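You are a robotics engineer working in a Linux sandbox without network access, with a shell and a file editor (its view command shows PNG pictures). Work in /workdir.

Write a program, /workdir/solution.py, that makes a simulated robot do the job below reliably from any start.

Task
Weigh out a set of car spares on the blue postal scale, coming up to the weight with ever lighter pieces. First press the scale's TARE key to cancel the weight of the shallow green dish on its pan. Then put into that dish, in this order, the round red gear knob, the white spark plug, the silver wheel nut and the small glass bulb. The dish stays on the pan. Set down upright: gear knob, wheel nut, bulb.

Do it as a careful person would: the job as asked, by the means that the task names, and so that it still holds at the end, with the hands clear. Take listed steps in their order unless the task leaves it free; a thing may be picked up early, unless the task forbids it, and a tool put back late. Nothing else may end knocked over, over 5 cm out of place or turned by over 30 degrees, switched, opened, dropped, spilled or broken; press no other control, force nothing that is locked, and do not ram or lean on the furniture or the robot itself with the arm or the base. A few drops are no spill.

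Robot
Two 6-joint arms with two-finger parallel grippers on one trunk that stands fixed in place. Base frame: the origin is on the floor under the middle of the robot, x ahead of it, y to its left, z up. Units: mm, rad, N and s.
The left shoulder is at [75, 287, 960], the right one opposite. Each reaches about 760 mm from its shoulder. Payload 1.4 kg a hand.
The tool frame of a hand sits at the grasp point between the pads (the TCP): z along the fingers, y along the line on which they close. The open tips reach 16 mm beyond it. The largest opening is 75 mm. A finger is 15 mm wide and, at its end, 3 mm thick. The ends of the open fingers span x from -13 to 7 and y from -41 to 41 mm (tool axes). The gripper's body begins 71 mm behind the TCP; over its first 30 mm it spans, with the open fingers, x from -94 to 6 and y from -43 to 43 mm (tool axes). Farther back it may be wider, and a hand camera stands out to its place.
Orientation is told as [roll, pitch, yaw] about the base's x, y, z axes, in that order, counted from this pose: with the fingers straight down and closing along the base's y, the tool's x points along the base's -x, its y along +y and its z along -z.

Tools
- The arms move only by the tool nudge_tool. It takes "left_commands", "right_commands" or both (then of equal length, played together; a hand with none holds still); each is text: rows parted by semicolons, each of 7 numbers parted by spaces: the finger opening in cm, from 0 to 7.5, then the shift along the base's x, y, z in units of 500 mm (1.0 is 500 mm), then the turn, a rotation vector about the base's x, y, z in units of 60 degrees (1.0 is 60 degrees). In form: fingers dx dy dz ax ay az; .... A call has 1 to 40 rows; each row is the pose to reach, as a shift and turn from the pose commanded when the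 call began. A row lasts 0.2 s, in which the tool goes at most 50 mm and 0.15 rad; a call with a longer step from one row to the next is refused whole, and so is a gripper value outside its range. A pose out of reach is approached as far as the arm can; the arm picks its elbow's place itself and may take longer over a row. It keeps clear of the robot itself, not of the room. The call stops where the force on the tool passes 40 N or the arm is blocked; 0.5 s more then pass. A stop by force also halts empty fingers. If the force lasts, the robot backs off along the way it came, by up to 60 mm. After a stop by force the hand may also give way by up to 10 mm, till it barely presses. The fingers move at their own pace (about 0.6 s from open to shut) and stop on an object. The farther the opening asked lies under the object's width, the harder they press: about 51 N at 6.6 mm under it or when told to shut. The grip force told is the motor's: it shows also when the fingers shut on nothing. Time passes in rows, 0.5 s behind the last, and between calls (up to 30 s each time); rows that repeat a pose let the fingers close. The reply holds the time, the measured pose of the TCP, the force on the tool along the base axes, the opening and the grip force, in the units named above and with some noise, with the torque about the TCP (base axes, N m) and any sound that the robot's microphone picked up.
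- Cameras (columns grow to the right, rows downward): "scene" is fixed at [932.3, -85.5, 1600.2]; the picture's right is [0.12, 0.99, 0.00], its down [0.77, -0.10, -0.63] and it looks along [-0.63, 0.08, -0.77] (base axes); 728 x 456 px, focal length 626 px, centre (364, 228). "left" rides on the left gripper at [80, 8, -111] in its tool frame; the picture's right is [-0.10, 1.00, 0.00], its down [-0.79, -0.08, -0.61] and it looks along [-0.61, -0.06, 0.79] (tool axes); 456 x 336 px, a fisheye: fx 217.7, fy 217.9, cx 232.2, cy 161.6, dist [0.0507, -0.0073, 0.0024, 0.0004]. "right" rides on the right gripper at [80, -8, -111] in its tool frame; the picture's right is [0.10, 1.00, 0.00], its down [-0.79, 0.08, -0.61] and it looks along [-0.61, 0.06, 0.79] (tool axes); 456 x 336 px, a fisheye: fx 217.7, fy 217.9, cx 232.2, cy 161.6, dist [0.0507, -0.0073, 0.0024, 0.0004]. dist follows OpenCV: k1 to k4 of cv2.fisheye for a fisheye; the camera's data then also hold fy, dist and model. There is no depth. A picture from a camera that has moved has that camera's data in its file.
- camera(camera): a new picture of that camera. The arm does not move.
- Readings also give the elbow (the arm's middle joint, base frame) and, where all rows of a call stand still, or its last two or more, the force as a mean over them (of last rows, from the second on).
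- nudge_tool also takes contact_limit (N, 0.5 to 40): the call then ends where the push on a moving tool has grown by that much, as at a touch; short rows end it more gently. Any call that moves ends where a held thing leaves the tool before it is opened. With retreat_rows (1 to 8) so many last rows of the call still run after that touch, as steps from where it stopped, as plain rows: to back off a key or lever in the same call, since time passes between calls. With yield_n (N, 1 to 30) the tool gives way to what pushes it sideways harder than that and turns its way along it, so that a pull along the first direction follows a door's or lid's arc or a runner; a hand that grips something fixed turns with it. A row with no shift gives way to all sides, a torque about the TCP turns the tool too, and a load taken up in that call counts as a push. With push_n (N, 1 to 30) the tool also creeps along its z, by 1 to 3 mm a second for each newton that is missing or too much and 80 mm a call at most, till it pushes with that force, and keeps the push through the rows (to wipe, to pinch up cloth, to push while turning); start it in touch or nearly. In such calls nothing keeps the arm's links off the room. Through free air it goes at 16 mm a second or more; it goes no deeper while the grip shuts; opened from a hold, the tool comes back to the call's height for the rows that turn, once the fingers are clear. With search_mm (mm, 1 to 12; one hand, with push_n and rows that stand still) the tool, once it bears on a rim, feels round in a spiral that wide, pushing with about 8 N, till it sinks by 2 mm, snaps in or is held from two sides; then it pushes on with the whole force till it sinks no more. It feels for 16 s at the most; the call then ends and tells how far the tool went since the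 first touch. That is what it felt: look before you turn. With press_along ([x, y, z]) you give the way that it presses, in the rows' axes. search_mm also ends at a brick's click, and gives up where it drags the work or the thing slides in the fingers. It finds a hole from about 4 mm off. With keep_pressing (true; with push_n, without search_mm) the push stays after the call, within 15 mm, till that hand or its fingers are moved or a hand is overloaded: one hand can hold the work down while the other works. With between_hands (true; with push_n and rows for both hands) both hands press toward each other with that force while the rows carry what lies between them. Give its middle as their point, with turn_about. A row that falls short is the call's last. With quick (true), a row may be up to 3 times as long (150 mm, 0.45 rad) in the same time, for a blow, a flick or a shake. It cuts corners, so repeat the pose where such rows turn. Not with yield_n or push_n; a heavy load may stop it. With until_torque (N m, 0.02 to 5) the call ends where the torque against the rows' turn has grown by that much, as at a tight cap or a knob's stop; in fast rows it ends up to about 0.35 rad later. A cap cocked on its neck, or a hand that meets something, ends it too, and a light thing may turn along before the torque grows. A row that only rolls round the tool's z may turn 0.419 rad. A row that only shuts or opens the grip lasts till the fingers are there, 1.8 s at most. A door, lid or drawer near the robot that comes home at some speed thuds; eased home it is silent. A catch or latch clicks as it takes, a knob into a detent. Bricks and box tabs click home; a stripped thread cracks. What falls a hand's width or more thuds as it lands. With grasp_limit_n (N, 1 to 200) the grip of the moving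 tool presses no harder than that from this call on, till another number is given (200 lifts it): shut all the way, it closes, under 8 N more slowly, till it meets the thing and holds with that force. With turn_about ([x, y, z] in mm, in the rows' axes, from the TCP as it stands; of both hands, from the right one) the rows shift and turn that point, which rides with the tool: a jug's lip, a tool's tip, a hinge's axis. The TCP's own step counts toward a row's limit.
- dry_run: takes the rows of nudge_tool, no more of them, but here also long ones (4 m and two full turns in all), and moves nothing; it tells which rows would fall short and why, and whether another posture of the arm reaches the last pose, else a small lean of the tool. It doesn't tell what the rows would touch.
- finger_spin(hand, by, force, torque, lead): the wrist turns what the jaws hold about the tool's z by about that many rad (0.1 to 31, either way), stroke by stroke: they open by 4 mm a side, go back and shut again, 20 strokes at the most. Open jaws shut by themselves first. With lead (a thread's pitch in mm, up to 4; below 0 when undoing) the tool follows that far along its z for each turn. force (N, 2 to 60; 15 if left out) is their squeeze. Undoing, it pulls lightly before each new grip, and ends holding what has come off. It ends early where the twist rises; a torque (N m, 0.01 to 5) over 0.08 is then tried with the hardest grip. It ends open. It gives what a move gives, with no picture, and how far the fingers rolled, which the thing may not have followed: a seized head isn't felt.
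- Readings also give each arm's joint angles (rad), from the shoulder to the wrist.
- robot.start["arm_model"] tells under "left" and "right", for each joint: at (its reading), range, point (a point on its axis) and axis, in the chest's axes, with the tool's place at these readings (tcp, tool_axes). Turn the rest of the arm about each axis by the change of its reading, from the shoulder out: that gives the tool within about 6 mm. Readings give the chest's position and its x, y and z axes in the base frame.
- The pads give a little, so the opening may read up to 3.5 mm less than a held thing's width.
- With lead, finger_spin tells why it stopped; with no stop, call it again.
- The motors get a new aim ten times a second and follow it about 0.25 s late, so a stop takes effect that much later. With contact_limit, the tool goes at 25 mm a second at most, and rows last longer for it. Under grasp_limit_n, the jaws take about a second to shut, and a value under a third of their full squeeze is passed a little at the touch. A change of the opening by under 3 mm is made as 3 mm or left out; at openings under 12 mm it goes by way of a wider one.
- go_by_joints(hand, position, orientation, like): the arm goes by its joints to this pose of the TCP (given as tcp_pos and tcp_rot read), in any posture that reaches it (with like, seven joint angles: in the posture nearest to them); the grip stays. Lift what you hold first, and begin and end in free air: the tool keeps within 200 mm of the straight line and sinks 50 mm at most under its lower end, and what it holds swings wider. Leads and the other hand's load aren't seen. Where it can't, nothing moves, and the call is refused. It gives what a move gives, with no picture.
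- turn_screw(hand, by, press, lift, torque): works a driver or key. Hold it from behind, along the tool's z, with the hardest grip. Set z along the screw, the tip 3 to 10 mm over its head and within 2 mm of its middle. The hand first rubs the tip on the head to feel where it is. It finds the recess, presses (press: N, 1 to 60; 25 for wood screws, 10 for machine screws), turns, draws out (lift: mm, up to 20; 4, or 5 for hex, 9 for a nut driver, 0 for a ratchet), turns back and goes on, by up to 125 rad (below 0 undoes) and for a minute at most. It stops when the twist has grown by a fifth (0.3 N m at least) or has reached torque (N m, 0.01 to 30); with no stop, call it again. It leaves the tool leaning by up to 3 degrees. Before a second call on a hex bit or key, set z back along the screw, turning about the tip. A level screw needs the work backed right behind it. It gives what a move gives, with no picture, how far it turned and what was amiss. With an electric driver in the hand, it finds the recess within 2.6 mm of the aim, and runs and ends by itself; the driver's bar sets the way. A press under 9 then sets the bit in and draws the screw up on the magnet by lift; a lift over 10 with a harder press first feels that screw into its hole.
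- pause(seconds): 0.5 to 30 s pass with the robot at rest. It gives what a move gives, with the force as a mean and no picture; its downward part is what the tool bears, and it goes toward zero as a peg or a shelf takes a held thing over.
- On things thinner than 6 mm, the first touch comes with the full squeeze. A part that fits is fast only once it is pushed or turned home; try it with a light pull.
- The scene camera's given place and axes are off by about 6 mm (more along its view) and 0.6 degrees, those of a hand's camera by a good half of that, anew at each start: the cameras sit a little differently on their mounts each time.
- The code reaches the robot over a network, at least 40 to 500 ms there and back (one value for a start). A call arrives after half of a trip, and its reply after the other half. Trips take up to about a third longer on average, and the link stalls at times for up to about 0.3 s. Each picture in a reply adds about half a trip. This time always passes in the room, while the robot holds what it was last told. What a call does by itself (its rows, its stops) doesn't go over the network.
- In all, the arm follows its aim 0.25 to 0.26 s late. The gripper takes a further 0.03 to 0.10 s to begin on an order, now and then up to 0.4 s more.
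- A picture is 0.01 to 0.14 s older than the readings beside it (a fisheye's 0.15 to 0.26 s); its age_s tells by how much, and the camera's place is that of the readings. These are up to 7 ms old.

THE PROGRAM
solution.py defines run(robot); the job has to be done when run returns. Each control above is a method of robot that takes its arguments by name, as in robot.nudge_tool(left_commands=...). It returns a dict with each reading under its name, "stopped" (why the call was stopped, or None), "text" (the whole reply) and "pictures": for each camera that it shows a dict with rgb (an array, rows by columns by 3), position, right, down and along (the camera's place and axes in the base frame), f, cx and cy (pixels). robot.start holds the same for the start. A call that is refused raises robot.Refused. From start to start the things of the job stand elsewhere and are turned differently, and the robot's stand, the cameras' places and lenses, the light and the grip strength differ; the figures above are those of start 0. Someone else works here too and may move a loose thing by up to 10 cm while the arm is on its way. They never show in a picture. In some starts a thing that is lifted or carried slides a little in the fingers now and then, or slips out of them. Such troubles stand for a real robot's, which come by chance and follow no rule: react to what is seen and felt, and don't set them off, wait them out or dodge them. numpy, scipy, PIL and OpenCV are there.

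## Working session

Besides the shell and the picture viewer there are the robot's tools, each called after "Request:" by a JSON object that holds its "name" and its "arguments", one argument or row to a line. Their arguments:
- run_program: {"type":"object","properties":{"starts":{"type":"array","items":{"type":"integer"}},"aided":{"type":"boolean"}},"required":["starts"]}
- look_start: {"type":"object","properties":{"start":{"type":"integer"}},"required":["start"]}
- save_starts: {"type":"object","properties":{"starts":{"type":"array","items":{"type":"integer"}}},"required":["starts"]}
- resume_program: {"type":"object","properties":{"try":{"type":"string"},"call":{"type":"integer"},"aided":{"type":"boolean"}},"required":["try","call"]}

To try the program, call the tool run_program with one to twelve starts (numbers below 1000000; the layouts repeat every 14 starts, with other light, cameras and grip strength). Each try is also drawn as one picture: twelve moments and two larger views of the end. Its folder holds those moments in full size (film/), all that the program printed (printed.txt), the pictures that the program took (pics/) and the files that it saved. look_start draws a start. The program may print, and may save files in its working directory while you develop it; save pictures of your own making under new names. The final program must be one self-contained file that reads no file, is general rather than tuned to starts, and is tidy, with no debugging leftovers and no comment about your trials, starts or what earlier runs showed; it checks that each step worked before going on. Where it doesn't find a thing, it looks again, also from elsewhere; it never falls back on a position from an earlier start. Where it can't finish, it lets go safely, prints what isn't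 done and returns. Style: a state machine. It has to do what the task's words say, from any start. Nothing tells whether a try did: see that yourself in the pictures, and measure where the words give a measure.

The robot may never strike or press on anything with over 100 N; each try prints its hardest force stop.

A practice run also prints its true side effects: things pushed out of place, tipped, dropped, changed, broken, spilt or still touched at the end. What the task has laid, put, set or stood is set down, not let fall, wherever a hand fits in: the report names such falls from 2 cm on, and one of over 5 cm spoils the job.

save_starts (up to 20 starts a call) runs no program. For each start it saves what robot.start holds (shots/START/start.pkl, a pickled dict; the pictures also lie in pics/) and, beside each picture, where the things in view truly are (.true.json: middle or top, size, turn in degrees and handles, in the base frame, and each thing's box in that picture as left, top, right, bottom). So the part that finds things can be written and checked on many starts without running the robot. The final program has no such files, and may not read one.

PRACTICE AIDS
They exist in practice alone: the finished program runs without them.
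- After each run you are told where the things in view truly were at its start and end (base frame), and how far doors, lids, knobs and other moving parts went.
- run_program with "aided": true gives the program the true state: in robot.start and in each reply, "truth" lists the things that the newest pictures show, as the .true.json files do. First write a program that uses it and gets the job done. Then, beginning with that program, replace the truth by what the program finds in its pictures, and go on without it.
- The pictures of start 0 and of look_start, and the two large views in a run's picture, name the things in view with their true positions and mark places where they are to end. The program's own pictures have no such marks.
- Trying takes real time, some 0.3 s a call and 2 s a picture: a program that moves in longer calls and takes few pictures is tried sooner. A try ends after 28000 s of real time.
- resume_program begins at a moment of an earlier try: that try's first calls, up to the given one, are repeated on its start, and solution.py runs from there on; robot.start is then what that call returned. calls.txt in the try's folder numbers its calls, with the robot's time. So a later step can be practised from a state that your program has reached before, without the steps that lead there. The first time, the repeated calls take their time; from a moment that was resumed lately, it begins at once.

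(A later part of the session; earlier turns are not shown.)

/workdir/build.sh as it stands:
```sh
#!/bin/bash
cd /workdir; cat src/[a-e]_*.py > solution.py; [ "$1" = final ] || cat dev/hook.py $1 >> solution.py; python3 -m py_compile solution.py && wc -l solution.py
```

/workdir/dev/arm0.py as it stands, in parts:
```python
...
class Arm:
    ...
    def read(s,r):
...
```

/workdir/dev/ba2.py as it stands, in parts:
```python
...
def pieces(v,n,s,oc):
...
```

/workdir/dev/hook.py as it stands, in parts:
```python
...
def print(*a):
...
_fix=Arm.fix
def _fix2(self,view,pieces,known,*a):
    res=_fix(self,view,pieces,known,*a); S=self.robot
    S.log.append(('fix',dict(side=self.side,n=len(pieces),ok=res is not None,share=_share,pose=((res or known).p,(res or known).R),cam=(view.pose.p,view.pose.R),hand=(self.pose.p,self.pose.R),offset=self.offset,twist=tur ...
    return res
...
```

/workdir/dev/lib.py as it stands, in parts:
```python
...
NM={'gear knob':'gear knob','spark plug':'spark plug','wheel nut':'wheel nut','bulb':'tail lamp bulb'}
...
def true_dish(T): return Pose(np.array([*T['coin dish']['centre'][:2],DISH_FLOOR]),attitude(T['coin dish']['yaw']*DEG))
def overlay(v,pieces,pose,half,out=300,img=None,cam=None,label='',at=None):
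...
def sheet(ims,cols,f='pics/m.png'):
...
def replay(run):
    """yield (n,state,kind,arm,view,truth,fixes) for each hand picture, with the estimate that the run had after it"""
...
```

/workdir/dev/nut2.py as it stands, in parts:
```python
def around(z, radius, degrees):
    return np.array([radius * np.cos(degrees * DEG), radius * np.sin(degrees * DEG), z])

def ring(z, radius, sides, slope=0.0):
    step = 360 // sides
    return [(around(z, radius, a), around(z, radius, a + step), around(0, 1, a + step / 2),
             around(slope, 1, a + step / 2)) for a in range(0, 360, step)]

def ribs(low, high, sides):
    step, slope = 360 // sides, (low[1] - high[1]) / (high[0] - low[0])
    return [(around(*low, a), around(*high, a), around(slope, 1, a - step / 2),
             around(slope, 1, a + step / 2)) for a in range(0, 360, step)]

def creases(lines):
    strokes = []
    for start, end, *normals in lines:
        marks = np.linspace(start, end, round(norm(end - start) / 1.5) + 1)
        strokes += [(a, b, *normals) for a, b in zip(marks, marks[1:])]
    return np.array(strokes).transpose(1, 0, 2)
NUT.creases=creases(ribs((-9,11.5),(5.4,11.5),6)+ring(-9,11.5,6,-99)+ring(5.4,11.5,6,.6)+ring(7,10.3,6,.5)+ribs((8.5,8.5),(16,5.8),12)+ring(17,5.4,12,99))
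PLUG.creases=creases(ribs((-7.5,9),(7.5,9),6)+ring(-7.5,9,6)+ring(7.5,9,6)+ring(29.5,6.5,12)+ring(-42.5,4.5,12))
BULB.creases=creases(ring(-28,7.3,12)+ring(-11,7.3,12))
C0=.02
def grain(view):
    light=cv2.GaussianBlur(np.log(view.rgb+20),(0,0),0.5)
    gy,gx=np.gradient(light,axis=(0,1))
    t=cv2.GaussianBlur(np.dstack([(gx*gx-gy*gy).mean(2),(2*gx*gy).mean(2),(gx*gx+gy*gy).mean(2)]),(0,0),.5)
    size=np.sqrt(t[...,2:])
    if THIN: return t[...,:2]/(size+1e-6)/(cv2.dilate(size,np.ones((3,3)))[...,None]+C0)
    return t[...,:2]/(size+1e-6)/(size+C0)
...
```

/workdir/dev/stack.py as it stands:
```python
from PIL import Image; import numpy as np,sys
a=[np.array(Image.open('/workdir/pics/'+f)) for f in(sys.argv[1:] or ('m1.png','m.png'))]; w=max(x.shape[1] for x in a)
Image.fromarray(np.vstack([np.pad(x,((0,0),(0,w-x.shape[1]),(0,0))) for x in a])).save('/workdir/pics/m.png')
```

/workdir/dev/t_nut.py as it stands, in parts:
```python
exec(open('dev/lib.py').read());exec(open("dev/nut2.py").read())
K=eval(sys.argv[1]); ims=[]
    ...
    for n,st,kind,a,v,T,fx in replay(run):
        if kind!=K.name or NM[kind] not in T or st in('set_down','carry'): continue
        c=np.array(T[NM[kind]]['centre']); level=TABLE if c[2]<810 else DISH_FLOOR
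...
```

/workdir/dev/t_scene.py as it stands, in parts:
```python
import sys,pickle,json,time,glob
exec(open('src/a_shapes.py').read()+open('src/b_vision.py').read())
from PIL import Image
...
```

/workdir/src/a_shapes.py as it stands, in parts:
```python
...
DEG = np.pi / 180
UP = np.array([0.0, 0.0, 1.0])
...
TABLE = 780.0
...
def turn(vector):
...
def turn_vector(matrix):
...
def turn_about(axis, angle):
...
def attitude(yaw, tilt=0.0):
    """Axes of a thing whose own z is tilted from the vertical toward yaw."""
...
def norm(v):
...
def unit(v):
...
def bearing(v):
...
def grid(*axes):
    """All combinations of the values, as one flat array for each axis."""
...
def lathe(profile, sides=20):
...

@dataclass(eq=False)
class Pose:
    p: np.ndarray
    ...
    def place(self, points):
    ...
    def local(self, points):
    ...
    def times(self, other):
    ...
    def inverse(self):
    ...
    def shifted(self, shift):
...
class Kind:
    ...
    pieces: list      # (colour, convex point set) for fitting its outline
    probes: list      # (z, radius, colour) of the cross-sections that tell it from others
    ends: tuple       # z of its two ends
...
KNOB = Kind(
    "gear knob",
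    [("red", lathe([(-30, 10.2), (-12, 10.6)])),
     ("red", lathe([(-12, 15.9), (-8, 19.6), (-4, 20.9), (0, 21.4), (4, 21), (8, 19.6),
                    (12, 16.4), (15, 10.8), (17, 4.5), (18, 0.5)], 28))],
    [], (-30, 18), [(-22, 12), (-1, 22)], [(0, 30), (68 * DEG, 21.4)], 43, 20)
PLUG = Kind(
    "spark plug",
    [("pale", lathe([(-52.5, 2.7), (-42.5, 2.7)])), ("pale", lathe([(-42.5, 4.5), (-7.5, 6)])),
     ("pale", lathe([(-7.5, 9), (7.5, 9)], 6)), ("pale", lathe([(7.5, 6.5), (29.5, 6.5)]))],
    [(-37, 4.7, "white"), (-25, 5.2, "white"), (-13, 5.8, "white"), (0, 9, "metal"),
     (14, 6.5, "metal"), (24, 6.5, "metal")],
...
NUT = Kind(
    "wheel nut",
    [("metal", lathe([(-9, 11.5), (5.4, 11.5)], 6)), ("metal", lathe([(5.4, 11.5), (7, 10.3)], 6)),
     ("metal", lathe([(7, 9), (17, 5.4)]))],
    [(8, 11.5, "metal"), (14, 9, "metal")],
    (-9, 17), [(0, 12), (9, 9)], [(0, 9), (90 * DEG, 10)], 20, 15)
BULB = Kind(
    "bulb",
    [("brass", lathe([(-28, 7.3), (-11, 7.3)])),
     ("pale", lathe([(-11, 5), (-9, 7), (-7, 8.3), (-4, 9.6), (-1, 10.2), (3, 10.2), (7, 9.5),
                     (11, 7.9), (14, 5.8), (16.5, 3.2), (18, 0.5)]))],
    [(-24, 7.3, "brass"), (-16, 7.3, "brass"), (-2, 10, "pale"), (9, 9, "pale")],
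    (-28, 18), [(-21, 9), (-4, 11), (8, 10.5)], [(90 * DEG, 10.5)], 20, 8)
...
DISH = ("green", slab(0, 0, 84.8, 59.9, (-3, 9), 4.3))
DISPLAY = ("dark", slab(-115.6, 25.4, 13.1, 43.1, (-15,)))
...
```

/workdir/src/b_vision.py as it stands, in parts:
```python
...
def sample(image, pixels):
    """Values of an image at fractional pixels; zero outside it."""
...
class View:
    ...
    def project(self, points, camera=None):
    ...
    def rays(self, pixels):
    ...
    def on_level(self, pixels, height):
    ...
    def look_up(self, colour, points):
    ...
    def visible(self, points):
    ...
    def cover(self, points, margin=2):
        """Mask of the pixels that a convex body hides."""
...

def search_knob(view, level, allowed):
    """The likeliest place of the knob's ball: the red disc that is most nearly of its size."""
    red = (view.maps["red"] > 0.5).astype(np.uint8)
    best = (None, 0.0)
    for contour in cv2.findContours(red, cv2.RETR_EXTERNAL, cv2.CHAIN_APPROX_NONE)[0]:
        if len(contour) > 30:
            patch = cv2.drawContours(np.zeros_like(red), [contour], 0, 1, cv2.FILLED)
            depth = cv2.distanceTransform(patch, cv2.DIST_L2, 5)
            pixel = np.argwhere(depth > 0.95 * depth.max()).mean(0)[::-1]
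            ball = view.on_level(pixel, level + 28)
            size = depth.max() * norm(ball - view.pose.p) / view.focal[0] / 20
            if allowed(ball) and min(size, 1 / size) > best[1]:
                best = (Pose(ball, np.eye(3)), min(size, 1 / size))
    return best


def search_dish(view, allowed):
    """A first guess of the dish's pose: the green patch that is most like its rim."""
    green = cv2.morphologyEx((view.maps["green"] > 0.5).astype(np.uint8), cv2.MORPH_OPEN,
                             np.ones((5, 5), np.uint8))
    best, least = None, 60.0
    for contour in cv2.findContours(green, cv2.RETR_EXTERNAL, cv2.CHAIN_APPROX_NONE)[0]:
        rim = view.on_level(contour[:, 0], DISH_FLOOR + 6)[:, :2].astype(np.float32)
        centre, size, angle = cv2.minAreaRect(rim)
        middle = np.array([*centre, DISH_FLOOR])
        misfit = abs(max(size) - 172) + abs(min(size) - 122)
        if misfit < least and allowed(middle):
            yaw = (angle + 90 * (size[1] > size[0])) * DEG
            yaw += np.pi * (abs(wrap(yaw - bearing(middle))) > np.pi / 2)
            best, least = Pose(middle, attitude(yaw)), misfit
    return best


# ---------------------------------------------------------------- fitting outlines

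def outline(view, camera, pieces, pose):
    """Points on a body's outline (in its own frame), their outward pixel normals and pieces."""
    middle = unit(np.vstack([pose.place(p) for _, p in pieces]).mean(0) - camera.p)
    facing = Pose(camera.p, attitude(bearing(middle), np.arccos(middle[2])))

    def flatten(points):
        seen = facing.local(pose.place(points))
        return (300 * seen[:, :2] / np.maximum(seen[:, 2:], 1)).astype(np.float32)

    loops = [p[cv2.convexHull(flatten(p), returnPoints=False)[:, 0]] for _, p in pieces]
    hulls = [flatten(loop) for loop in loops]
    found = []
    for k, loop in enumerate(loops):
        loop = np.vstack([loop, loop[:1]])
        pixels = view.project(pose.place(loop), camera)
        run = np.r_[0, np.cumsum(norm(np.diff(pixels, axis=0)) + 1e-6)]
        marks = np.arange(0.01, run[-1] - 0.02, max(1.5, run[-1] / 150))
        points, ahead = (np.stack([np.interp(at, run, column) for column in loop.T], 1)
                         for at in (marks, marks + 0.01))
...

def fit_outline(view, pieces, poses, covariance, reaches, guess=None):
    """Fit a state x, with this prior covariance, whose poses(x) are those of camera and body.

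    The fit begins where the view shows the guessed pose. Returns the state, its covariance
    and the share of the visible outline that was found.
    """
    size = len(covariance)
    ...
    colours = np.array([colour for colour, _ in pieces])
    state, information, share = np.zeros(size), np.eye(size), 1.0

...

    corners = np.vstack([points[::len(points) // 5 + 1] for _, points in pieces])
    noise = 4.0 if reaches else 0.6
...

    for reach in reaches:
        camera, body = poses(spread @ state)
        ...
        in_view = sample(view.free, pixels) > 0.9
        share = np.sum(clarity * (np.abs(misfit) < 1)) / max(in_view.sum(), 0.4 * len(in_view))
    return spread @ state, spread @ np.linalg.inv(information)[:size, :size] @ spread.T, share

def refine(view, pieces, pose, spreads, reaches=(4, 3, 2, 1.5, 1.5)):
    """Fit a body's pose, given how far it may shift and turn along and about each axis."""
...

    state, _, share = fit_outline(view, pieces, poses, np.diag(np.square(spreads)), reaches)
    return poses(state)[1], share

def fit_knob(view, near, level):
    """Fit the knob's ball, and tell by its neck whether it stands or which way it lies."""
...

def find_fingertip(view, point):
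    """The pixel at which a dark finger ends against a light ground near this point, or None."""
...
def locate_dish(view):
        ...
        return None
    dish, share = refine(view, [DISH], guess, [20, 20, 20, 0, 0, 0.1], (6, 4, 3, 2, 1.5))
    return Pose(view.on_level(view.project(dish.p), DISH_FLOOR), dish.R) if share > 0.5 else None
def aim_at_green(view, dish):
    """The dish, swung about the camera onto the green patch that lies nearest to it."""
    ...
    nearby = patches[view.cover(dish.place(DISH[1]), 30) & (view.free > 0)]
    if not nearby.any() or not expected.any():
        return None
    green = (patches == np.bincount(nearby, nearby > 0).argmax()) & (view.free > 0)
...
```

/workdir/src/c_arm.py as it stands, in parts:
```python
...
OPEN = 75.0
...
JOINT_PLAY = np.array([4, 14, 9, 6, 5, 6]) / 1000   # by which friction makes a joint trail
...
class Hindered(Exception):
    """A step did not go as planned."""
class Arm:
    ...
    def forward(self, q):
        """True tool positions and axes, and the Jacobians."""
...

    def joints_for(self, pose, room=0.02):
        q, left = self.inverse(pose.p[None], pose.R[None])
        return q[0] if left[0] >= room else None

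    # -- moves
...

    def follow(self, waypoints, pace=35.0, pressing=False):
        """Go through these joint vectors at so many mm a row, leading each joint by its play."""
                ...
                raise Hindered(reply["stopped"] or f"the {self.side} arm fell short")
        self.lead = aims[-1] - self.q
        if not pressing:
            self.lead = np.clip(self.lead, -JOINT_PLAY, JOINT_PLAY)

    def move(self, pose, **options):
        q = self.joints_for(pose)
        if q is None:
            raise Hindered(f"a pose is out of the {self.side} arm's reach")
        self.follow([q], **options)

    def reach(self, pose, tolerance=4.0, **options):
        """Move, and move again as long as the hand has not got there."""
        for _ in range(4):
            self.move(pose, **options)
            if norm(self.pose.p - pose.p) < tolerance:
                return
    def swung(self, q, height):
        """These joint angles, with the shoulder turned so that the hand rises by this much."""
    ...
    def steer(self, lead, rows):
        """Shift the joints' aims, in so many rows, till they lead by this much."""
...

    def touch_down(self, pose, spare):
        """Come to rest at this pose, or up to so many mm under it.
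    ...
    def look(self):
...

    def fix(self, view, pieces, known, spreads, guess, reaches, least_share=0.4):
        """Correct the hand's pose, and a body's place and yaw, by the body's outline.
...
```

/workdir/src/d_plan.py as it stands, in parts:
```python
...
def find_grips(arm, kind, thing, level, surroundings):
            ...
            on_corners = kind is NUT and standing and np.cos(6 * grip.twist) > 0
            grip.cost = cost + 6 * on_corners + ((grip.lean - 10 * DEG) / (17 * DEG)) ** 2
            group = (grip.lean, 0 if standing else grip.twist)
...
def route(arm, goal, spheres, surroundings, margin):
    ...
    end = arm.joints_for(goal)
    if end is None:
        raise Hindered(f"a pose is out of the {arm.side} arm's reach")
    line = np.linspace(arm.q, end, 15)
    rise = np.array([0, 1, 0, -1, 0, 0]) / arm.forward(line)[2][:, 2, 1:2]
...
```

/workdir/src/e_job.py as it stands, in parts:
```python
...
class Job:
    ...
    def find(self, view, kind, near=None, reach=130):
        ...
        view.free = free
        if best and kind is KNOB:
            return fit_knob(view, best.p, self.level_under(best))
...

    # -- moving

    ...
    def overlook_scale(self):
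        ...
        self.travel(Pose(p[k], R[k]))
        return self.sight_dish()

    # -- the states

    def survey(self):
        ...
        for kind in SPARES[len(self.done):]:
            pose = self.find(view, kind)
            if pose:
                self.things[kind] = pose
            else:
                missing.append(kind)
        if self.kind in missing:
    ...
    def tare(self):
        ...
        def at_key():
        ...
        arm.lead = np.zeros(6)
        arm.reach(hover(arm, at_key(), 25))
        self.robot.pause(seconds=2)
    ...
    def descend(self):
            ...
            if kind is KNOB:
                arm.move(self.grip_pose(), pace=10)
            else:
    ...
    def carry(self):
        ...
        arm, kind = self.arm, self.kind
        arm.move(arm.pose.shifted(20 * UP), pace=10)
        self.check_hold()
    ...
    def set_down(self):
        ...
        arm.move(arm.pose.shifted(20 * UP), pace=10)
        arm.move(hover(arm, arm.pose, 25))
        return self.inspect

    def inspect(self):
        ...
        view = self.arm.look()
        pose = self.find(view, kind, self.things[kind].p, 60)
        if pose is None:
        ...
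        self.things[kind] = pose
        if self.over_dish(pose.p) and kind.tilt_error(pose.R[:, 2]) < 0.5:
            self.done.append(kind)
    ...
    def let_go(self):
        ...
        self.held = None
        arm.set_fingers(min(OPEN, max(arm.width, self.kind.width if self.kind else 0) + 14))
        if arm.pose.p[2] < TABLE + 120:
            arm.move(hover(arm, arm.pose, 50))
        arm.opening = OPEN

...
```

View /workdir/pics/m.png

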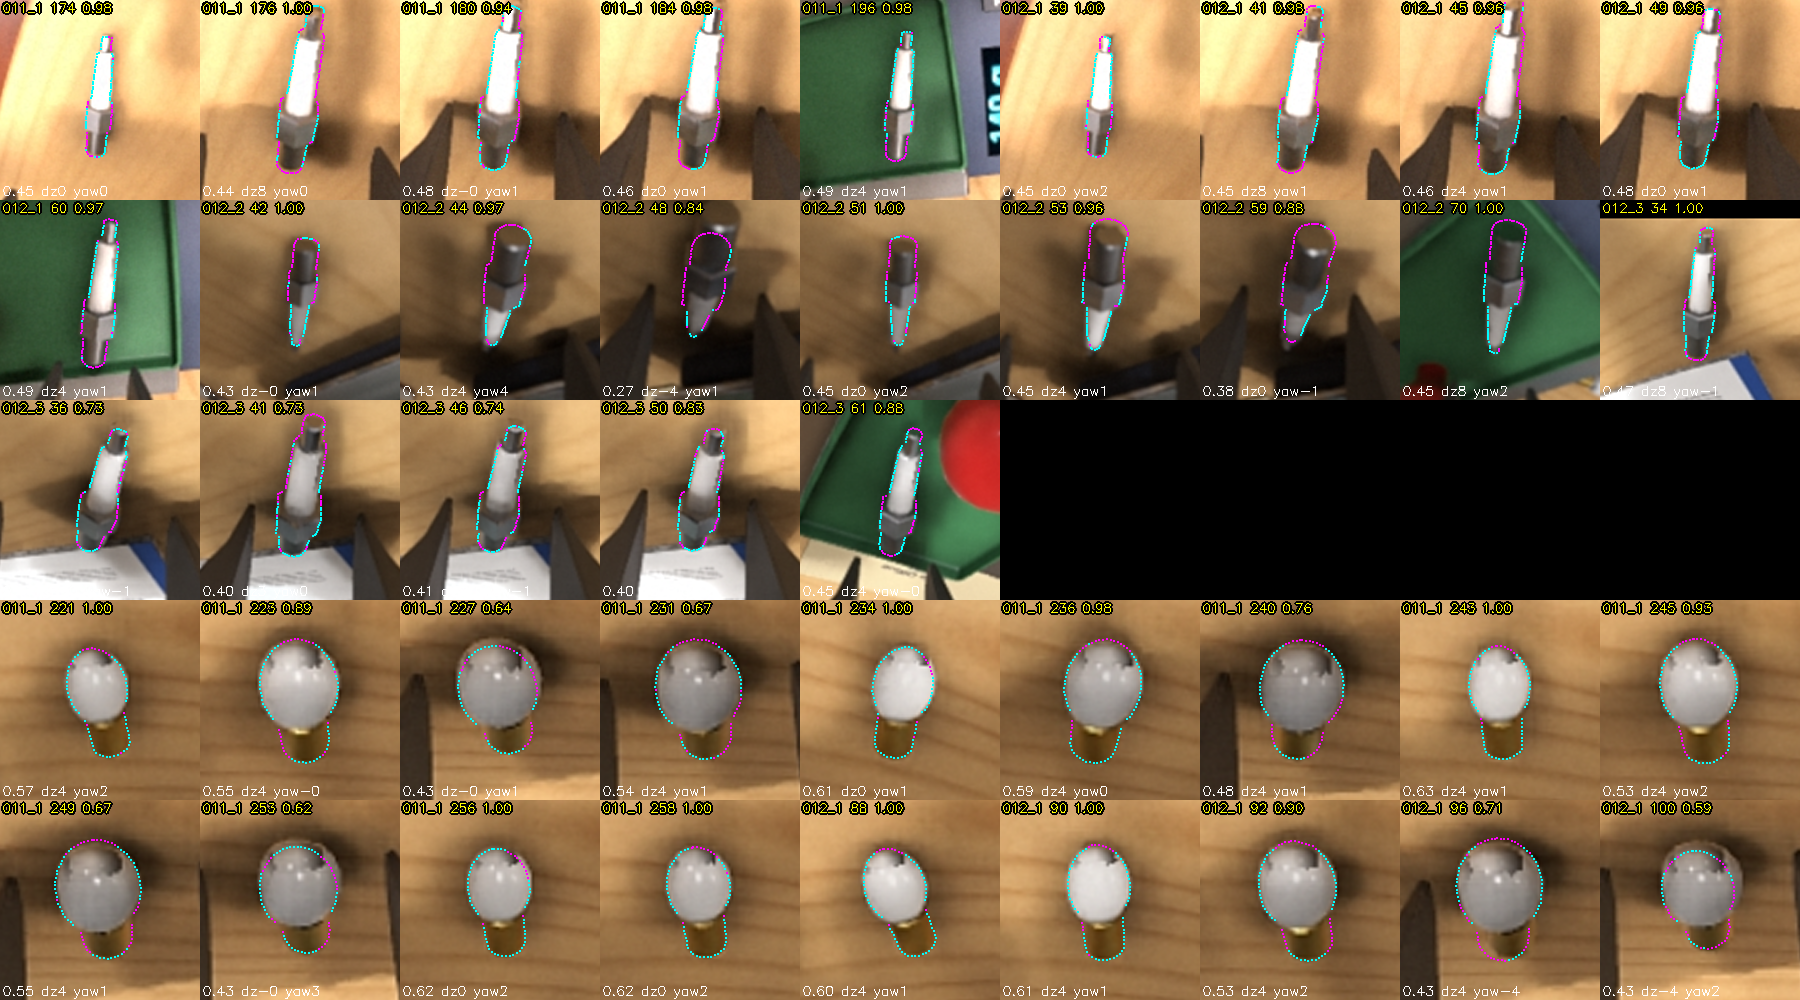

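```bash
cd /workdir && python3 - <<'E'
s=open('src/a_shapes.py').read()
s=s.replace('''@dataclass(eq=False)
class Pose:''','''def around(z, radius, degrees):
    return np.array([radius * np.cos(degrees * DEG), radius * np.sin(degrees * DEG), z])


def ring(z, radius, sides, slope=0.0):
    """The edges round a body at one height: their ends, and the normals of both faces."""
    step = 360 // sides
    return [(around(z, radius, a), around(z, radius, a + step), around(0, 1, a + step / 2),
             around(slope, 1, a + step / 2)) for a in range(0, 360, step)]


def ribs(low, high, sides):
    """Likewise the edges along a body, between two (z, radius) pairs."""
    step, slope = 360 // sides, (low[1] - high[1]) / (high[0] - low[0])
    return [(around(*low, a), around(*high, a), around(slope, 1, a - step / 2),
             around(slope, 1, a + step / 2)) for a in range(0, 360, step)]


def dashes(edges):
    """The edges, cut into short lengths."""
    cut = []
    for start, end, *normals in edges:
        marks = np.linspace(start, end, round(norm(end - start) / 1.5) + 1)
        cut += [(a, b, *normals) for a, b in zip(marks, marks[1:])]
    return np.reshape(cut, (-1, 4, 3)).transpose(1, 0, 2)


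@dataclass(eq=False)
class Pose:''')
s=s.replace('''    probes: list ''','''    creases: list     # the edges that show within the outline
    probes: list ''')
s=s.replace("    [], (-30, 18)","    [], [], (-30, 18)")
s=s.replace('''    [(-37, 4.7, "white")''','''    ribs((-7.5, 9), (7.5, 9), 6) + ring(-7.5, 9, 6) + ring(7.5, 9, 6) + ring(29.5, 6.5, 12)
    + ring(-42.5, 4.5, 12),
    [(-37, 4.7, "white")''')
s=s.replace('''    [(8, 11.5, "metal")''','''    ribs((-9, 11.5), (5.4, 11.5), 6) + ring(-9, 11.5, 6, -99) + ring(5.4, 11.5, 6, 0.6)
    + ring(7, 10.3, 6, 0.5) + ribs((8.5, 8.5), (16, 5.8), 12) + ring(17, 5.4, 12, 99),
    [(8, 11.5, "metal")''')
s=s.replace('''    [(-24, 7.3, "brass")''','''    ring(-28, 7.3, 12) + ring(-11, 7.3, 12),
    [(-24, 7.3, "brass")''')
open('src/a_shapes.py','w').write(s)

s=open('src/b_vision.py').read()
a=s.index("def fit_knob("); b=s.index("def find_fingertip(")
s=s[:a]+'''def fit_knob(view, ball, attitudes):
    """Fit the knob: first its ball, then the one of these attitudes that its neck bears out."""
    ball = refine(view, KNOB.pieces[1:], Pose(ball, np.eye(3)), [10, 10, 10, 0, 0, 0])[0].p
    neck = lathe([(z, radius) for z in (-28, -25, -22, -19) for radius in (4, 8)], 8)
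    points = ball + neck @ attitudes.transpose(0, 2, 1)
    beside_ball = norm(np.cross(unit(points - view.pose.p), ball - view.pose.p)) > 23.5
    votes = np.sum((2 * view.look_up("red", points) - 1) * beside_ball * view.visible(points), 1)
    votes[0] += 9
    return refine(view, KNOB.pieces, Pose(ball, attitudes[votes.argmax()]), [10] * 3 + [0.05] * 3)


def edge_directions(view):
    """For each pixel: the doubled direction across its edge, scaled by the edge's clarity,
    and a credit where the pixel is hidden."""
    down, right = np.gradient(cv2.GaussianBlur(np.log(view.rgb + 20), (0, 0), 0.5), axis=(0, 1))
    tensor = np.dstack([part.mean(2) for part in (right ** 2 - down ** 2, 2 * right * down,
                                                  right ** 2 + down ** 2)])
    tensor = cv2.GaussianBlur(tensor, (0, 0), 0.5)
    size = np.sqrt(tensor[..., 2]) + 1e-6
    scale = view.free / size / (cv2.dilate(size, np.ones((3, 3))) + 0.02)
    return np.dstack([tensor[..., :2] * scale[..., None], 0.25 * (1 - view.free)])


def match_edges(view, kind, poses, reach, step):
    """Slide each pose about in the picture; returns the one whose edges run most like the
    picture's, and how much so. This needs no colours, which shiny things take from all round."""
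    directions = edge_directions(view)
    starts, ends, *faces = dashes(kind.creases)
    shifts = np.transpose(grid(*[np.arange(-reach, reach + 0.01, step)] * 2))
    best = (None, -1.0)
    for pose in poses:
        shown = np.any(np.sum((pose.local(view.pose.p) - starts) * faces, -1) > 0, 0)
        a, b = (view.project(pose.place(points[shown])) for points in (starts, ends))
        pixels, normals = (a + b) / 2, (b - a)[:, ::-1] * [1, -1]
        if kind is not NUT:
            rim, outward, _ = outline(view, view.pose, kind.pieces, pose)
            pixels = np.vstack([pixels, view.project(pose.place(rim))])
            normals = np.vstack([normals, 1.5 * outward])
        angle, weight = 2 * bearing(normals), norm(normals) / norm(normals).sum()
        wanted = np.c_[np.cos(angle) * weight, np.sin(angle) * weight, weight]
        scores = np.einsum("snk,nk->s", sample(directions, pixels + shifts[:, None]), wanted)
        if scores.max() > best[1]:
            ray = view.rays(view.project(pose.p) + shifts[scores.argmax()])
            best = (Pose(view.pose.p + ray * norm(pose.p - view.pose.p), pose.R), scores.max())
    return best


def match_thing(view, kind, near, axis, angles):
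    """Fit a plug, nut or bulb that is near a pose but for a turn about the axis."""
    def variants(pose, turns, stretches):
        return [Pose(view.pose.p + (pose.p - view.pose.p) * stretch, R @ pose.R)
                for stretch in stretches for R in turn_about(axis, np.array(turns) * DEG)]

    pixel = norm(near.p - view.pose.p) / view.focal[0]
    pose, _ = match_edges(view, kind, variants(near, angles, (0.95, 1.01)), 9 / pixel, 1)
    pose, _ = match_edges(view, kind, variants(pose, (-6, -3, 0, 3, 6), (0.97, 1, 1.03)), 2, 0.5)
    return match_edges(view, kind, variants(pose, (-1.5, 0, 1.5), (0.98, 1, 1.02)), 1, 0.25)


def fit_resting(view, kind, near):
    """The pose of a thing that rests near this one, in whichever way, or None."""
    if kind is KNOB:
        fallen = attitude(np.arange(0, 360, 5) * DEG, KNOB.rests[1][0])
        pose, share = fit_knob(view, near.p, np.r_[np.eye(3)[None], fallen])
        R = np.eye(3) if pose.R[2, 2] > 0.8 else attitude(bearing(pose.R[:, 2]), KNOB.rests[1][0])
        print("fit", round(share, 2))
        return Pose(pose.p, R) if share > 0.5 else None
    if kind is NUT:
        standing = near.R if near.R[2, 2] > 0.8 else np.eye(3)
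        pose, score = match_thing(view, NUT, Pose(near.p, standing), UP, range(-24, 25, 12))
        lying = Pose(near.p, attitude(0.0, 90 * DEG) @ attitude(30 * DEG))
        other, rival = match_thing(view, NUT, lying, UP, range(0, 360, 15))
        print("rival", round(rival, 2))
        if rival > 1.05 * score:
            pose, score = other, rival
    else:
        pose, score = match_thing(view, kind, near, UP, range(-18, 19, 4))
    print("fit", round(score, 2))
    return pose if score > 0.3 else None


def fit_held(view, kind, near, hinge):
    """The pose of a thing in the fingers, which may have slid, and turned about the hinge."""
    if kind is KNOB:
        turns = turn_about(hinge, np.r_[0, -60:61:10] * DEG)
        pose, share = fit_knob(view, near.p, turns @ near.R)
        print("held", round(share, 2))
        return pose if share > 0.4 else None
    pose, score = match_thing(view, kind, near, hinge, range(-36, 37, 9))
    print("held", round(score, 2))
    return pose if score > 0.3 else None


'''+s[b:]
a=s.index("def search_knob("); b=s.index("def search_dish(")
s=s[:a]+'''def search_knob(view, level, allowed):
    """The likeliest place of the knob's ball: a red disc of the size that suits this level."""
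    red = (view.maps["red"] > 0.5).astype(np.uint8)
    best = (None, 0.0)
    for contour in cv2.findContours(red, cv2.RETR_EXTERNAL, cv2.CHAIN_APPROX_NONE)[0]:
        if len(contour) > 30:
            patch = cv2.drawContours(np.zeros_like(red), [contour], 0, 1, cv2.FILLED)
            depth = cv2.distanceTransform(np.pad(patch, 1), cv2.DIST_L2, 5)[1:-1, 1:-1]
            pixel = np.argwhere(depth > 0.95 * depth.max()).mean(0)[::-1]
            distance = 20.3 * view.focal[0] / depth.max()
            ball = view.pose.p + view.rays(pixel) * distance
            score = 1 - abs(ball[2] - level - 27) / (30 + 0.3 * distance)
            if not view.fisheye:
                ball = view.on_level(pixel, level + 27)
            if allowed(ball) and score > best[1]:
                best = (Pose(ball, np.eye(3)), score)
    return best


'''+s[b:]
# the guess stage becomes a measurement of the pose
a=s.index("    corners = np.vstack([points[::len"); b=s.index("    for reach in reaches:")
s=s[:a]+s[b:]
s=s.replace('''def fit_outline(view, pieces, poses, covariance, reaches, guess=None):
    """Fit a state x, with this prior covariance, whose poses(x) are those of camera and body.

    The fit begins where the view shows the guessed pose. Returns the state, its covariance
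    and the share of the visible outline that was found.
    """''','''def fit_sighting(view, seen, poses, covariance, range_error):
    """Fit a state x, with this prior covariance, whose poses(x) are those of camera and body,
    to the pose at which the view shows the body. Returns the state and its covariance."""
    def misfit(x):
        camera, body = poses(x)
        shown = view.pose.times(camera.inverse()).times(body)
        stretch = norm(seen.p - view.pose.p) / norm(shown.p - view.pose.p) - 1
        return np.r_[(view.project(seen.p) - view.project(shown.p)) / 0.6, stretch / range_error,
                     turn_vector(seen.R @ shown.R.T)[2] / (2 * DEG)]

    state = np.zeros(len(covariance))
    for _ in range(3):
        slopes = np.transpose([misfit(state) - misfit(state + 1e-3 * e)
                               for e in np.eye(len(state))]) / 1e-3
        gain = covariance @ slopes.T @ np.linalg.inv(slopes @ covariance @ slopes.T + np.eye(4))
        state = gain @ (misfit(state) + slopes @ state)
    return state, covariance - gain @ slopes @ covariance


def fit_outline(view, pieces, poses, covariance, reaches, start):
    """Likewise fit the state to the body's outline, seeking edges within ever fewer pixels.

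    Also returns the share of the visible outline that was found.
    """''')
s=s.replace("state, information, share = np.zeros(size), np.eye(size), 1.0","state = np.linalg.solve(spread, start)")
s=s.replace("    state, _, share = fit_outline(view, pieces, poses, np.diag(np.square(spreads)), reaches)","    covariance = np.diag(np.square(spreads))\n    state, _, share = fit_outline(view, pieces, poses, covariance, reaches, np.zeros(6))")
s=s.replace("max(in_view.sum(), 0.4 * len(in_view))","max(in_view.sum(), 0.2 * len(in_view))")
open('src/b_vision.py','w').write(s)

s=open('src/c_arm.py').read()
a=s.index("    def fix(self")
s=s[:a]+'''    def fix(self, view, known, spreads, fit):
        """Correct the hand's pose, and a body's place and yaw, by a picture of the body.

        The spreads tell how well the body's place (mm) and yaw are known beforehand, and
        fit(poses, covariance) gives the correction. Returns the body's pose, or None.
        """
        way = norm(self.read.p - self.last_fix.p) + 120 * norm(
            turn_vector(self.read.R @ self.last_fix.R.T))
        doubt = self.doubt + np.diag(np.square(
            [0.6 + 0.025 * way] * 3 + [(0.1 + 0.004 * way) * DEG] * 3 + [0.1, 0.1, 0.001]))
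        if self.landmark is not known:
            doubt[6:], doubt[:, 6:] = 0, 0
            doubt[6:, 6:] = np.diag(np.square([spreads[0], spreads[0], spreads[1]]))
        hand = self.pose

        def poses(x):
            return (Pose(hand.p + x[:3], hand.R @ turn(x[3:6])).times(self.mount),
                    Pose(known.p + [x[6], x[7], 0], turn_about(UP, x[8]) @ known.R))

        state, doubt = fit(poses, doubt)
        if state is None:
            return None
        self.offset, self.twist = self.offset + state[:3], self.twist @ turn(state[3:6])
        view.pose, self.landmark = poses(state)
        self.doubt, self.last_fix = (doubt + doubt.T) / 2, self.read
        return self.landmark
'''
s=s.replace('''        q = self.joints_for(pose)
        if q is None:
            raise Hindered(f"a pose is out of the {self.side} arm's reach")
        self.follow([self.swung(q, 12), self.swung(q, 3)], pace=6)
''','''        self.line_up(pose, 12)
        lead = self.lead.copy()
        lead[1] = JOINT_PLAY[1]
        self.steer(self.swung(self.q, pose.p[2] + 1 - self.pose.p[2]) - self.q + lead, 5)
''')
s=s.replace('''    def touch_down(self''','''    def line_up(self, pose, height):
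        """Go to where a swing of the shoulder down from this height would end at the pose."""
        q = self.swung(self.joints_for(pose), height)
        for _ in range(4):
            self.follow([q], pace=8)
            landing = self.swung(self.q, pose.p[2] - self.pose.p[2])
            if norm(self.forward(landing[None])[0][0] - pose.p) < 1.5:
                return

    def rise(self, height, pace=10):
        """Go straight up if the arm reaches so far, or else swing up."""
        q, room = self.inverse(self.pose.p[None] + height * UP, self.pose.R[None])
        self.follow([q[0] if room[0] > 0.05 else self.swung(self.q, height)], pace)

    def touch_down(self''')
s=s.replace('''    def joints_for(self, pose, room=0.02):
        q, left = self.inverse(pose.p[None], pose.R[None])
        return q[0] if left[0] >= room else None
''','''    def joints_for(self, pose):
        q, room = self.inverse(pose.p[None], pose.R[None])
        if room[0] < 0.02:
            raise Hindered(f"a pose is out of the {self.side} arm's reach")
        return q[0]
''')
s=s.replace('''    def move(self, pose, **options):
        q = self.joints_for(pose)
        if q is None:
            raise Hindered(f"a pose is out of the {self.side} arm's reach")
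        self.follow([q], **options)

    def reach(self, pose, tolerance=4.0, **options):
        """Move, and move again as long as the hand has not got there."""
        for _ in range(4):
            self.move(pose, **options)
''','''    def move(self, pose, pace=35.0, tolerance=12.0):
        """Move, and move again as long as the hand has not got there."""
        for _ in range(4):
            self.follow([self.joints_for(pose)], pace)
''')
s=s.replace("def follow(self, waypoints, pace=35.0, pressing=False):","def follow(self, waypoints, pace):")
s=s.replace('''        self.lead = aims[-1] - self.q
        if not pressing:
            self.lead = np.clip(self.lead, -JOINT_PLAY, JOINT_PLAY)
''','''        self.lead = np.clip(aims[-1] - self.q, -JOINT_PLAY, JOINT_PLAY)
''')
open('src/c_arm.py','w').write(s)

s=open('src/d_plan.py').read()
s=s.replace('''    if end is None:
        raise Hindered(f"a pose is out of the {arm.side} arm's reach")
''','')
s=s.replace("((grip.lean - 10 * DEG) / (17 * DEG)) ** 2","abs((grip.lean - 8 * DEG) / (17 * DEG)) ** 3")
open('src/d_plan.py','w').write(s)

s=open('src/e_job.py').read()
a=s.index("        if best and kind is KNOB:"); b=s.index("    # -- moving")
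s=s[:a]+'''        return best

    def sight_dish(self):
        """Correct the working hand's pose by the dish; returns the view."""
        view = self.arm.look()
        free = view.free.copy()
        for kind, pose in self.things.items():
            pose = self.arm.pose.times(self.held) if self.held and kind is self.kind else pose
            for _, points in kind.pieces:
                view.free[view.cover(pose.place(points), 3)] = 0

        def fit(poses, covariance):
            starts = [np.zeros(len(covariance)), fit_sighting(
                view, aim_at_green(view, self.dish), poses, covariance, 0.1)[0]]
            state, covariance, share = max(
                (fit_outline(view, [DISH, DISPLAY], poses, covariance, (12, 8, 5, 3, 1.5, 1.5), x)
                 for x in starts), key=lambda result: result[2])
            print("dish", round(share, 2))
            return state if share > 0.5 else None, covariance

        seen = self.arm.fix(view, self.dish, (0.5, 0.4 * DEG), fit)
        if seen is None:
            raise Hindered("the dish is not where it was")
        self.dish, view.free = seen, free
        return view

    def spot(self, view, reaches):
        """The pose at which the hand's camera shows the next spare, sought ever farther off."""
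        kind, known = self.kind, self.things[self.kind]
        for reach in reaches:
            near = self.find(view, kind, known.p, reach) if reach else known
            seen = near and fit_resting(view, kind, near)
            if seen:
                return seen
        raise Hindered(f"the {kind.name} is not to be seen")

    def at_rest(self, seen):
        """The next spare's pose, with the height at which it rests there."""
        tilt = np.arccos(seen.R[2, 2].clip(-1, 1))
        _, height = min(self.kind.rests, key=lambda rest: abs(rest[0] - tilt))
        return Pose(np.r_[seen.p[:2], self.level_under(seen) + height], seen.R)

    def sight_thing(self):
        """Look at the next spare with the working hand; tells whether it has been moved."""
        arm, kind, known = self.arm, self.kind, self.things[self.kind]
        view, tracked = arm.look(), arm.landmark is known
        seen = self.spot(view, (0, 35, 150) if tracked and kind is not KNOB else (35, 150))
        moved = (norm(seen.p - known.p) > (20 if tracked else 35)
                 or seen.R[:, 2] @ known.R[:, 2] < 0.9)
        if moved:
            known = self.at_rest(seen)
        self.things[kind] = arm.fix(
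            view, known, (20 if moved else 4, 30 * DEG), lambda poses, covariance: fit_sighting(
                view, seen, poses, covariance, 0.008 if kind is KNOB else 0.04))
        return moved

    def sight_held(self, view):
        """See how the spare lies in the fingers; tells whether it has slid."""
        hand = self.arm.pose
        seen = fit_held(view, self.kind, hand.times(self.held), hand.R[:, 1])
        if seen:
            seen = hand.inverse().times(seen)
            print("slid", (seen.p - self.held.p).round(1),
                  (turn_vector(seen.R @ self.held.R.T)[1] / DEG).round())

'''+s[b:]
s=s.replace("arm.reach(hover(arm, at_key(), 25))","arm.move(hover(arm, at_key(), 25), tolerance=4)")
s=s.replace("arm.move(self.grip_pose(), pace=10)","arm.move(self.grip_pose(), pace=8, tolerance=1.5)")
s=s.replace("arm.move(arm.pose.shifted(20 * UP), pace=10)","arm.rise(20)")
s=s.replace("        arm.move(hover(arm, arm.pose, 25))\n        return self.inspect","        arm.rise(22)\n        return self.inspect")
s=s.replace('''            self.sight_dish()
        arm.touch_down''','''            self.sight_dish()
            arm.line_up(setting.hand, 14)
            self.sight_held(self.sight_dish())
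        arm.touch_down''')
a=s.index("        pose = self.find(view, kind, self.things[kind].p, 60)"); b=s.index("        if self.over_dish(pose.p) and")
s=s[:a]+"        pose = self.things[kind] = self.at_rest(self.spot(view, (0, 35, 80)[kind is KNOB:]))\n"+s[b:]
s=s.replace('''            pose = self.find(view, kind)
            if pose:''','''            pose = self.find(view, kind)
            if pose and kind is KNOB:
                R = (fit_resting(view, kind, pose) or pose).R
                pose = Pose(np.r_[pose.p[:2], self.level_under(pose) + kind.rests[int(R[2, 2] < 0.8)][1]], R)
            if pose:''')
s=s.replace('''        arm.set_fingers(min(OPEN, max(arm.width, self.kind.width if self.kind else 0) + 14))
        if arm.pose.p[2] < TABLE + 120:
            arm.move(hover(arm, arm.pose, 50))
''','''        if arm.opening == 0:
            arm.set_fingers(min(OPEN, arm.width + 14))
        if arm.pose.p[2] < TABLE + 110:
            arm.rise(TABLE + 120 - arm.pose.p[2])
''')
open('src/e_job.py','w').write(s)
s=open('src/b_vision.py').read()
s=s.replace('''    if not nearby.any() or not expected.any():
        return None''','''    if not nearby.any() or not expected.any():
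        return dish''')
open('src/b_vision.py','w').write(s)
s=open('dev/hook.py').read()
s=s.replace("def _fix2(self,view,pieces,known,*a):\n    res=_fix(self,view,pieces,known,*a); S=self.robot","def _fix2(self,view,known,*a):\n    res=_fix(self,view,known,*a); S=self.robot").replace("n=len(pieces),","").replace("dish=pieces[0] is DISH,free=np.packbits(view.free>0)","dish=known is S.job.dish")
open('dev/hook.py','w').write(s)
E
./build.sh; grep -n "hover(arm, arm.pose" src/e_job.py
```

```text
1583 solution.py
319:            arm.move(hover(arm, arm.pose, 50))
329:                arm.move(hover(arm, arm.pose, 70))
```

Request:
{"name": "run_program", "arguments": {
  "starts": [3,5],
  "aided": true
}}

```text
start 3: the program ran to its end; ended at 185 s after 64 calls; force stops 0; side effects: none; picture: runs/013_start3/film.png
truly, at the start (base frame, mm): postal scale tare key middle [453.0, -86.0, 809.0], slid to -0.0 (shut 0.0, open 3.0); gear knob middle [485.0, -282.0, 804.0], turned -46.0 degrees; coin dish top [562.0, -22.0, 819.0], turned 5.0 degrees; spark plug middle [627.0, -232.0, 789.0], turned 67.0 degrees; wheel nut middle [429.0, 262.0, 793.0], turned -2.0 degrees; tail lamp bulb middle [515.0, 219.0, 790.0], turned -17.0 degrees; postal scale middle [534.0, -24.0, 798.0], turned -85.0 degrees; coin dish middle [562.0, -22.0, 822.0], turned 5.0 degrees
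truly, at the end (base frame, mm): postal scale tare key middle [453.0, -86.0, 809.0], slid to -0.0 (shut 0.0, open 3.0); gear knob middle [485.0, -282.0, 804.0], turned -46.0 degrees; coin dish top [562.0, -22.0, 819.0], turned 5.0 degrees; spark plug middle [627.0, -232.0, 789.0], turned 67.0 degrees; wheel nut middle [429.0, 262.0, 793.0], turned -2.0 degrees; tail lamp bulb middle [515.0, 219.0, 790.0], turned -17.0 degrees; postal scale middle [534.0, -24.0, 798.0], turned -85.0 degrees; coin dish middle [562.0, -22.0, 822.0], turned 5.0 degrees; envelope middle [702.0, 331.0, 782.0], turned -89.0 degrees
truly, parts that move: postal scale tare key slides from 0 (shut) to 3 (open) mm: -0 at the start, -0 to 3 on the way, -0 at the end
descend: the gear knob is not to be seen
Giving up: too many tries to find everything
Not done: gear knob, spark plug, wheel nut, bulb

start 5: the program ran to its end; ended at 310 s after 120 calls; force stops 0; side effects: none; picture: runs/013_start5/film.png
truly, at the start (base frame, mm): postal scale tare key middle [492.0, -54.0, 809.0], slid to -0.0 (shut 0.0, open 3.0); gear knob middle [640.0, -182.0, 804.0], turned -45.0 degrees; coin dish top [601.0, 12.0, 819.0], turned 5.0 degrees; spark plug middle [534.0, -292.0, 789.0], turned -154.0 degrees; wheel nut middle [521.0, 242.0, 793.0], turned -18.0 degrees; tail lamp bulb middle [548.0, 168.0, 790.0], turned -127.0 degrees; postal scale middle [573.0, 9.0, 798.0], turned -85.0 degrees; coin dish middle [601.0, 12.0, 822.0], turned 5.0 degrees
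truly, at the end (base frame, mm): postal scale tare key middle [492.0, -54.0, 809.0], slid to -0.0 (shut 0.0, open 3.0); gear knob middle [640.0, -182.0, 804.0], turned -45.0 degrees; coin dish top [601.0, 12.0, 819.0], turned 5.0 degrees; spark plug middle [534.0, -292.0, 789.0], turned -154.0 degrees; wheel nut middle [521.0, 242.0, 793.0], turned -18.0 degrees; tail lamp bulb middle [548.0, 168.0, 790.0], turned -127.0 degrees
truly, parts that move: postal scale tare key slides from 0 (shut) to 3 (open) mm: -0 at the start, -0 to 3 on the way, -0 at the end; postage meter print key slides from 0 (shut) to 3 (open) mm: -0 at the start, -0 to -0 on the way, -0 at the end
descend: the gear knob is not to be seen
descend: the gear knob is not to be seen
descend: the gear knob is not to be seen
descend: the gear knob is not to be seen
descend: the gear knob is not to be seen
descend: the gear knob is not to be seen
descend: the gear knob is not to be seen
descend: the gear knob is not to be seen
descend: the gear knob is not to be seen
descend: the gear knob is not to be seen
descend: the gear knob is not to be seen
descend: the gear knob is not to be seen
descend: the gear knob is not to be seen
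Giving up: too many tries to recover
Not done: gear knob, spark plug, wheel nut, bulb
```

```bash
cd /workdir && cat > dev/t_spot.py <<'E'
"""t_spot.py KIND runs... : search+fit on logged hand pictures; shows the worst"""
exec(open('dev/lib.py').read())
import builtins
msgs=[]
def print(*a): msgs.append(a)
K=eval(sys.argv[1]); out=[]; N=int(os.environ.get('N',10))
for run in sorted(sum((glob.glob('runs/'+a) for a in sys.argv[2:]),[])):
    k=0; job=None
    for n,st,kind,a,v,T,fx in replay(run):
        if job is None: job=Job(a.robot); job.dish=true_dish({t['name']:t for t in a.robot.start['truth'] if 'centre' in t})
        if kind!=K.name or NM[kind] not in T or st in('set_down','carry','tare','lift'): continue
        c=np.array(T[NM[kind]]['centre'])
        if norm(c-v.pose.p)>260: continue
        k+=1
        if k>N: break
        msgs.clear(); g=job.find(v,K,c,60); p=g and fit_resting(v,K,g); sc=msgs[-1][1] if msgs else 0
        out.append((sc,overlay(v,K.pieces if p or g else None,p or g or Pose(c,np.eye(3)),{NUT:32,PLUG:62,BULB:40,KNOB:55}[K],200,label=f'{run[5:8]}_{run[14:]} {n} {"ok" if p else "NOFIT" if g else "NONE"} {sc:.2f} {p.R[2,2] if p else 0:.1f}',at=c)))
out.sort(key=lambda o:o[0]); builtins.print(K.name,len(out),np.percentile([100*o[0] for o in out],[0,5,25,50,100])); sheet([o[1] for o in out[:int(os.environ.get('S',9))]],9)
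E
OMP_NUM_THREADS=1 S=18 python3 dev/t_spot.py KNOB '011*' '012*' '013*'
```

```text
gear knob 40 [  0.   0.   0.  94. 100.]
```

View /workdir/pics/m.png

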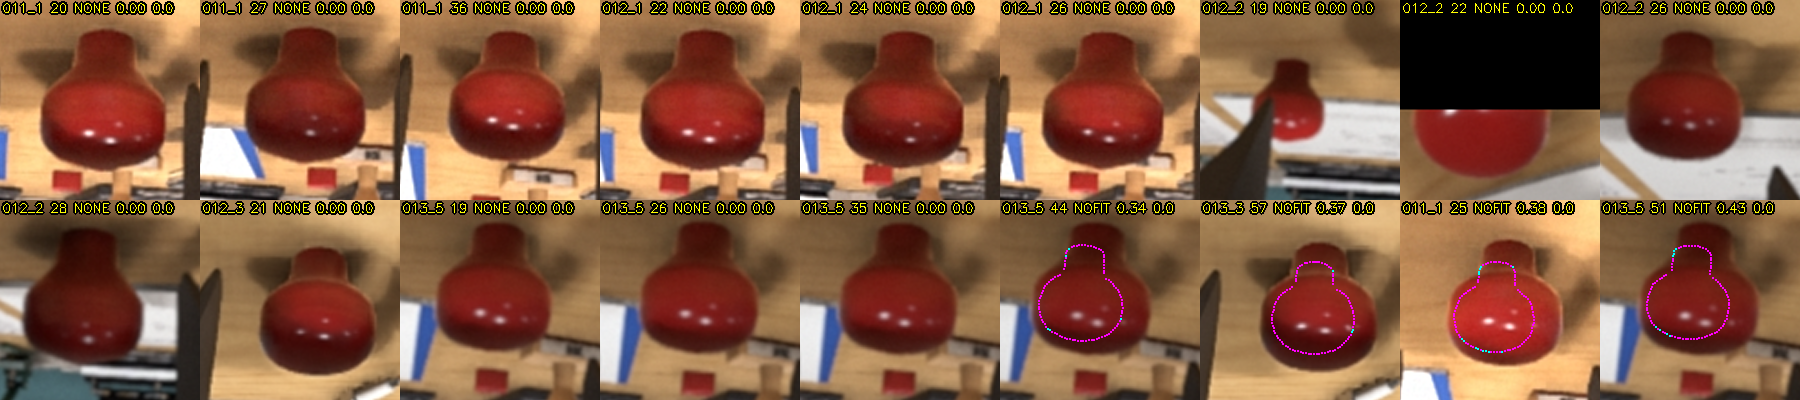

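```bash
cd /workdir && python3 - <<'E'
s=open('src/b_vision.py').read()
a=s.index("def search_knob("); b=s.index("def search_dish(")
s=s[:a]+'''def search_knob(view, level, allowed):
    """The likeliest place of the knob's ball: a red patch of the size that suits this level."""
    red = cv2.morphologyEx((view.maps["red"] > 0.3).astype(np.uint8), cv2.MORPH_OPEN,
                           np.ones((3, 3), np.uint8))
    best = (None, 0.0)
    for contour in cv2.findContours(red, cv2.RETR_EXTERNAL, cv2.CHAIN_APPROX_NONE)[0]:
        if len(contour) > 30:
            patch = cv2.drawContours(np.zeros_like(red), [contour], 0, 1, cv2.FILLED)
            depth = cv2.distanceTransform(patch, cv2.DIST_L2, 5)
            pixel = np.argwhere(depth > 0.7 * depth.max()).mean(0)[::-1]
            distance = view.focal[0] * np.sqrt(1450 / patch.sum())
            ball = view.pose.p + view.rays(pixel) * distance
            score = 1 - abs(ball[2] - level - 27) / (30 + 0.35 * distance)
            if not view.fisheye:
                ball = view.on_level(pixel, level + 27)
            if allowed(ball) and score > best[1]:
                best = (Pose(ball, np.eye(3)), score)
    return best


'''+s[b:]
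s=s.replace("def refine(view, pieces, pose, spreads, reaches=(4, 3, 2, 1.5, 1.5)):","def refine(view, pieces, pose, spreads, reaches=(6, 4, 3, 2, 1.5, 1.5)):")
s=s.replace(", [20, 20, 20, 0, 0, 0.1], (6, 4, 3, 2, 1.5))",", [20, 20, 20, 0, 0, 0.1])")
open('src/b_vision.py','w').write(s)
E
OMP_NUM_THREADS=1 S=9 N=30 python3 dev/t_spot.py KNOB '009*' '011*' '012*' '013*'; cp pics/m.png pics/m1.png;  OMP_NUM_THREADS=1 python3 dev/t_spot.py PLUG '011*' '012*'; cp pics/m.png pics/m2.png; OMP_NUM_THREADS=1 python3 dev/t_spot.py NUT '011*' '012*'; cp pics/m.png pics/m3.png; N=20 OMP_NUM_THREADS=1 python3 dev/t_spot.py BULB '011*' '012*'; python3 dev/stack.py m1.png m2.png m3.png m.png
```

```text
gear knob 91 [  0.   38.5  83.5  96.  100. ]
spark plug 23 [38.  38.2 43.5 45.  49. ]
wheel nut 25 [35. 36. 36. 38. 40.]
bulb 24 [ 0.  41.3 45.8 54.  64. ]
```

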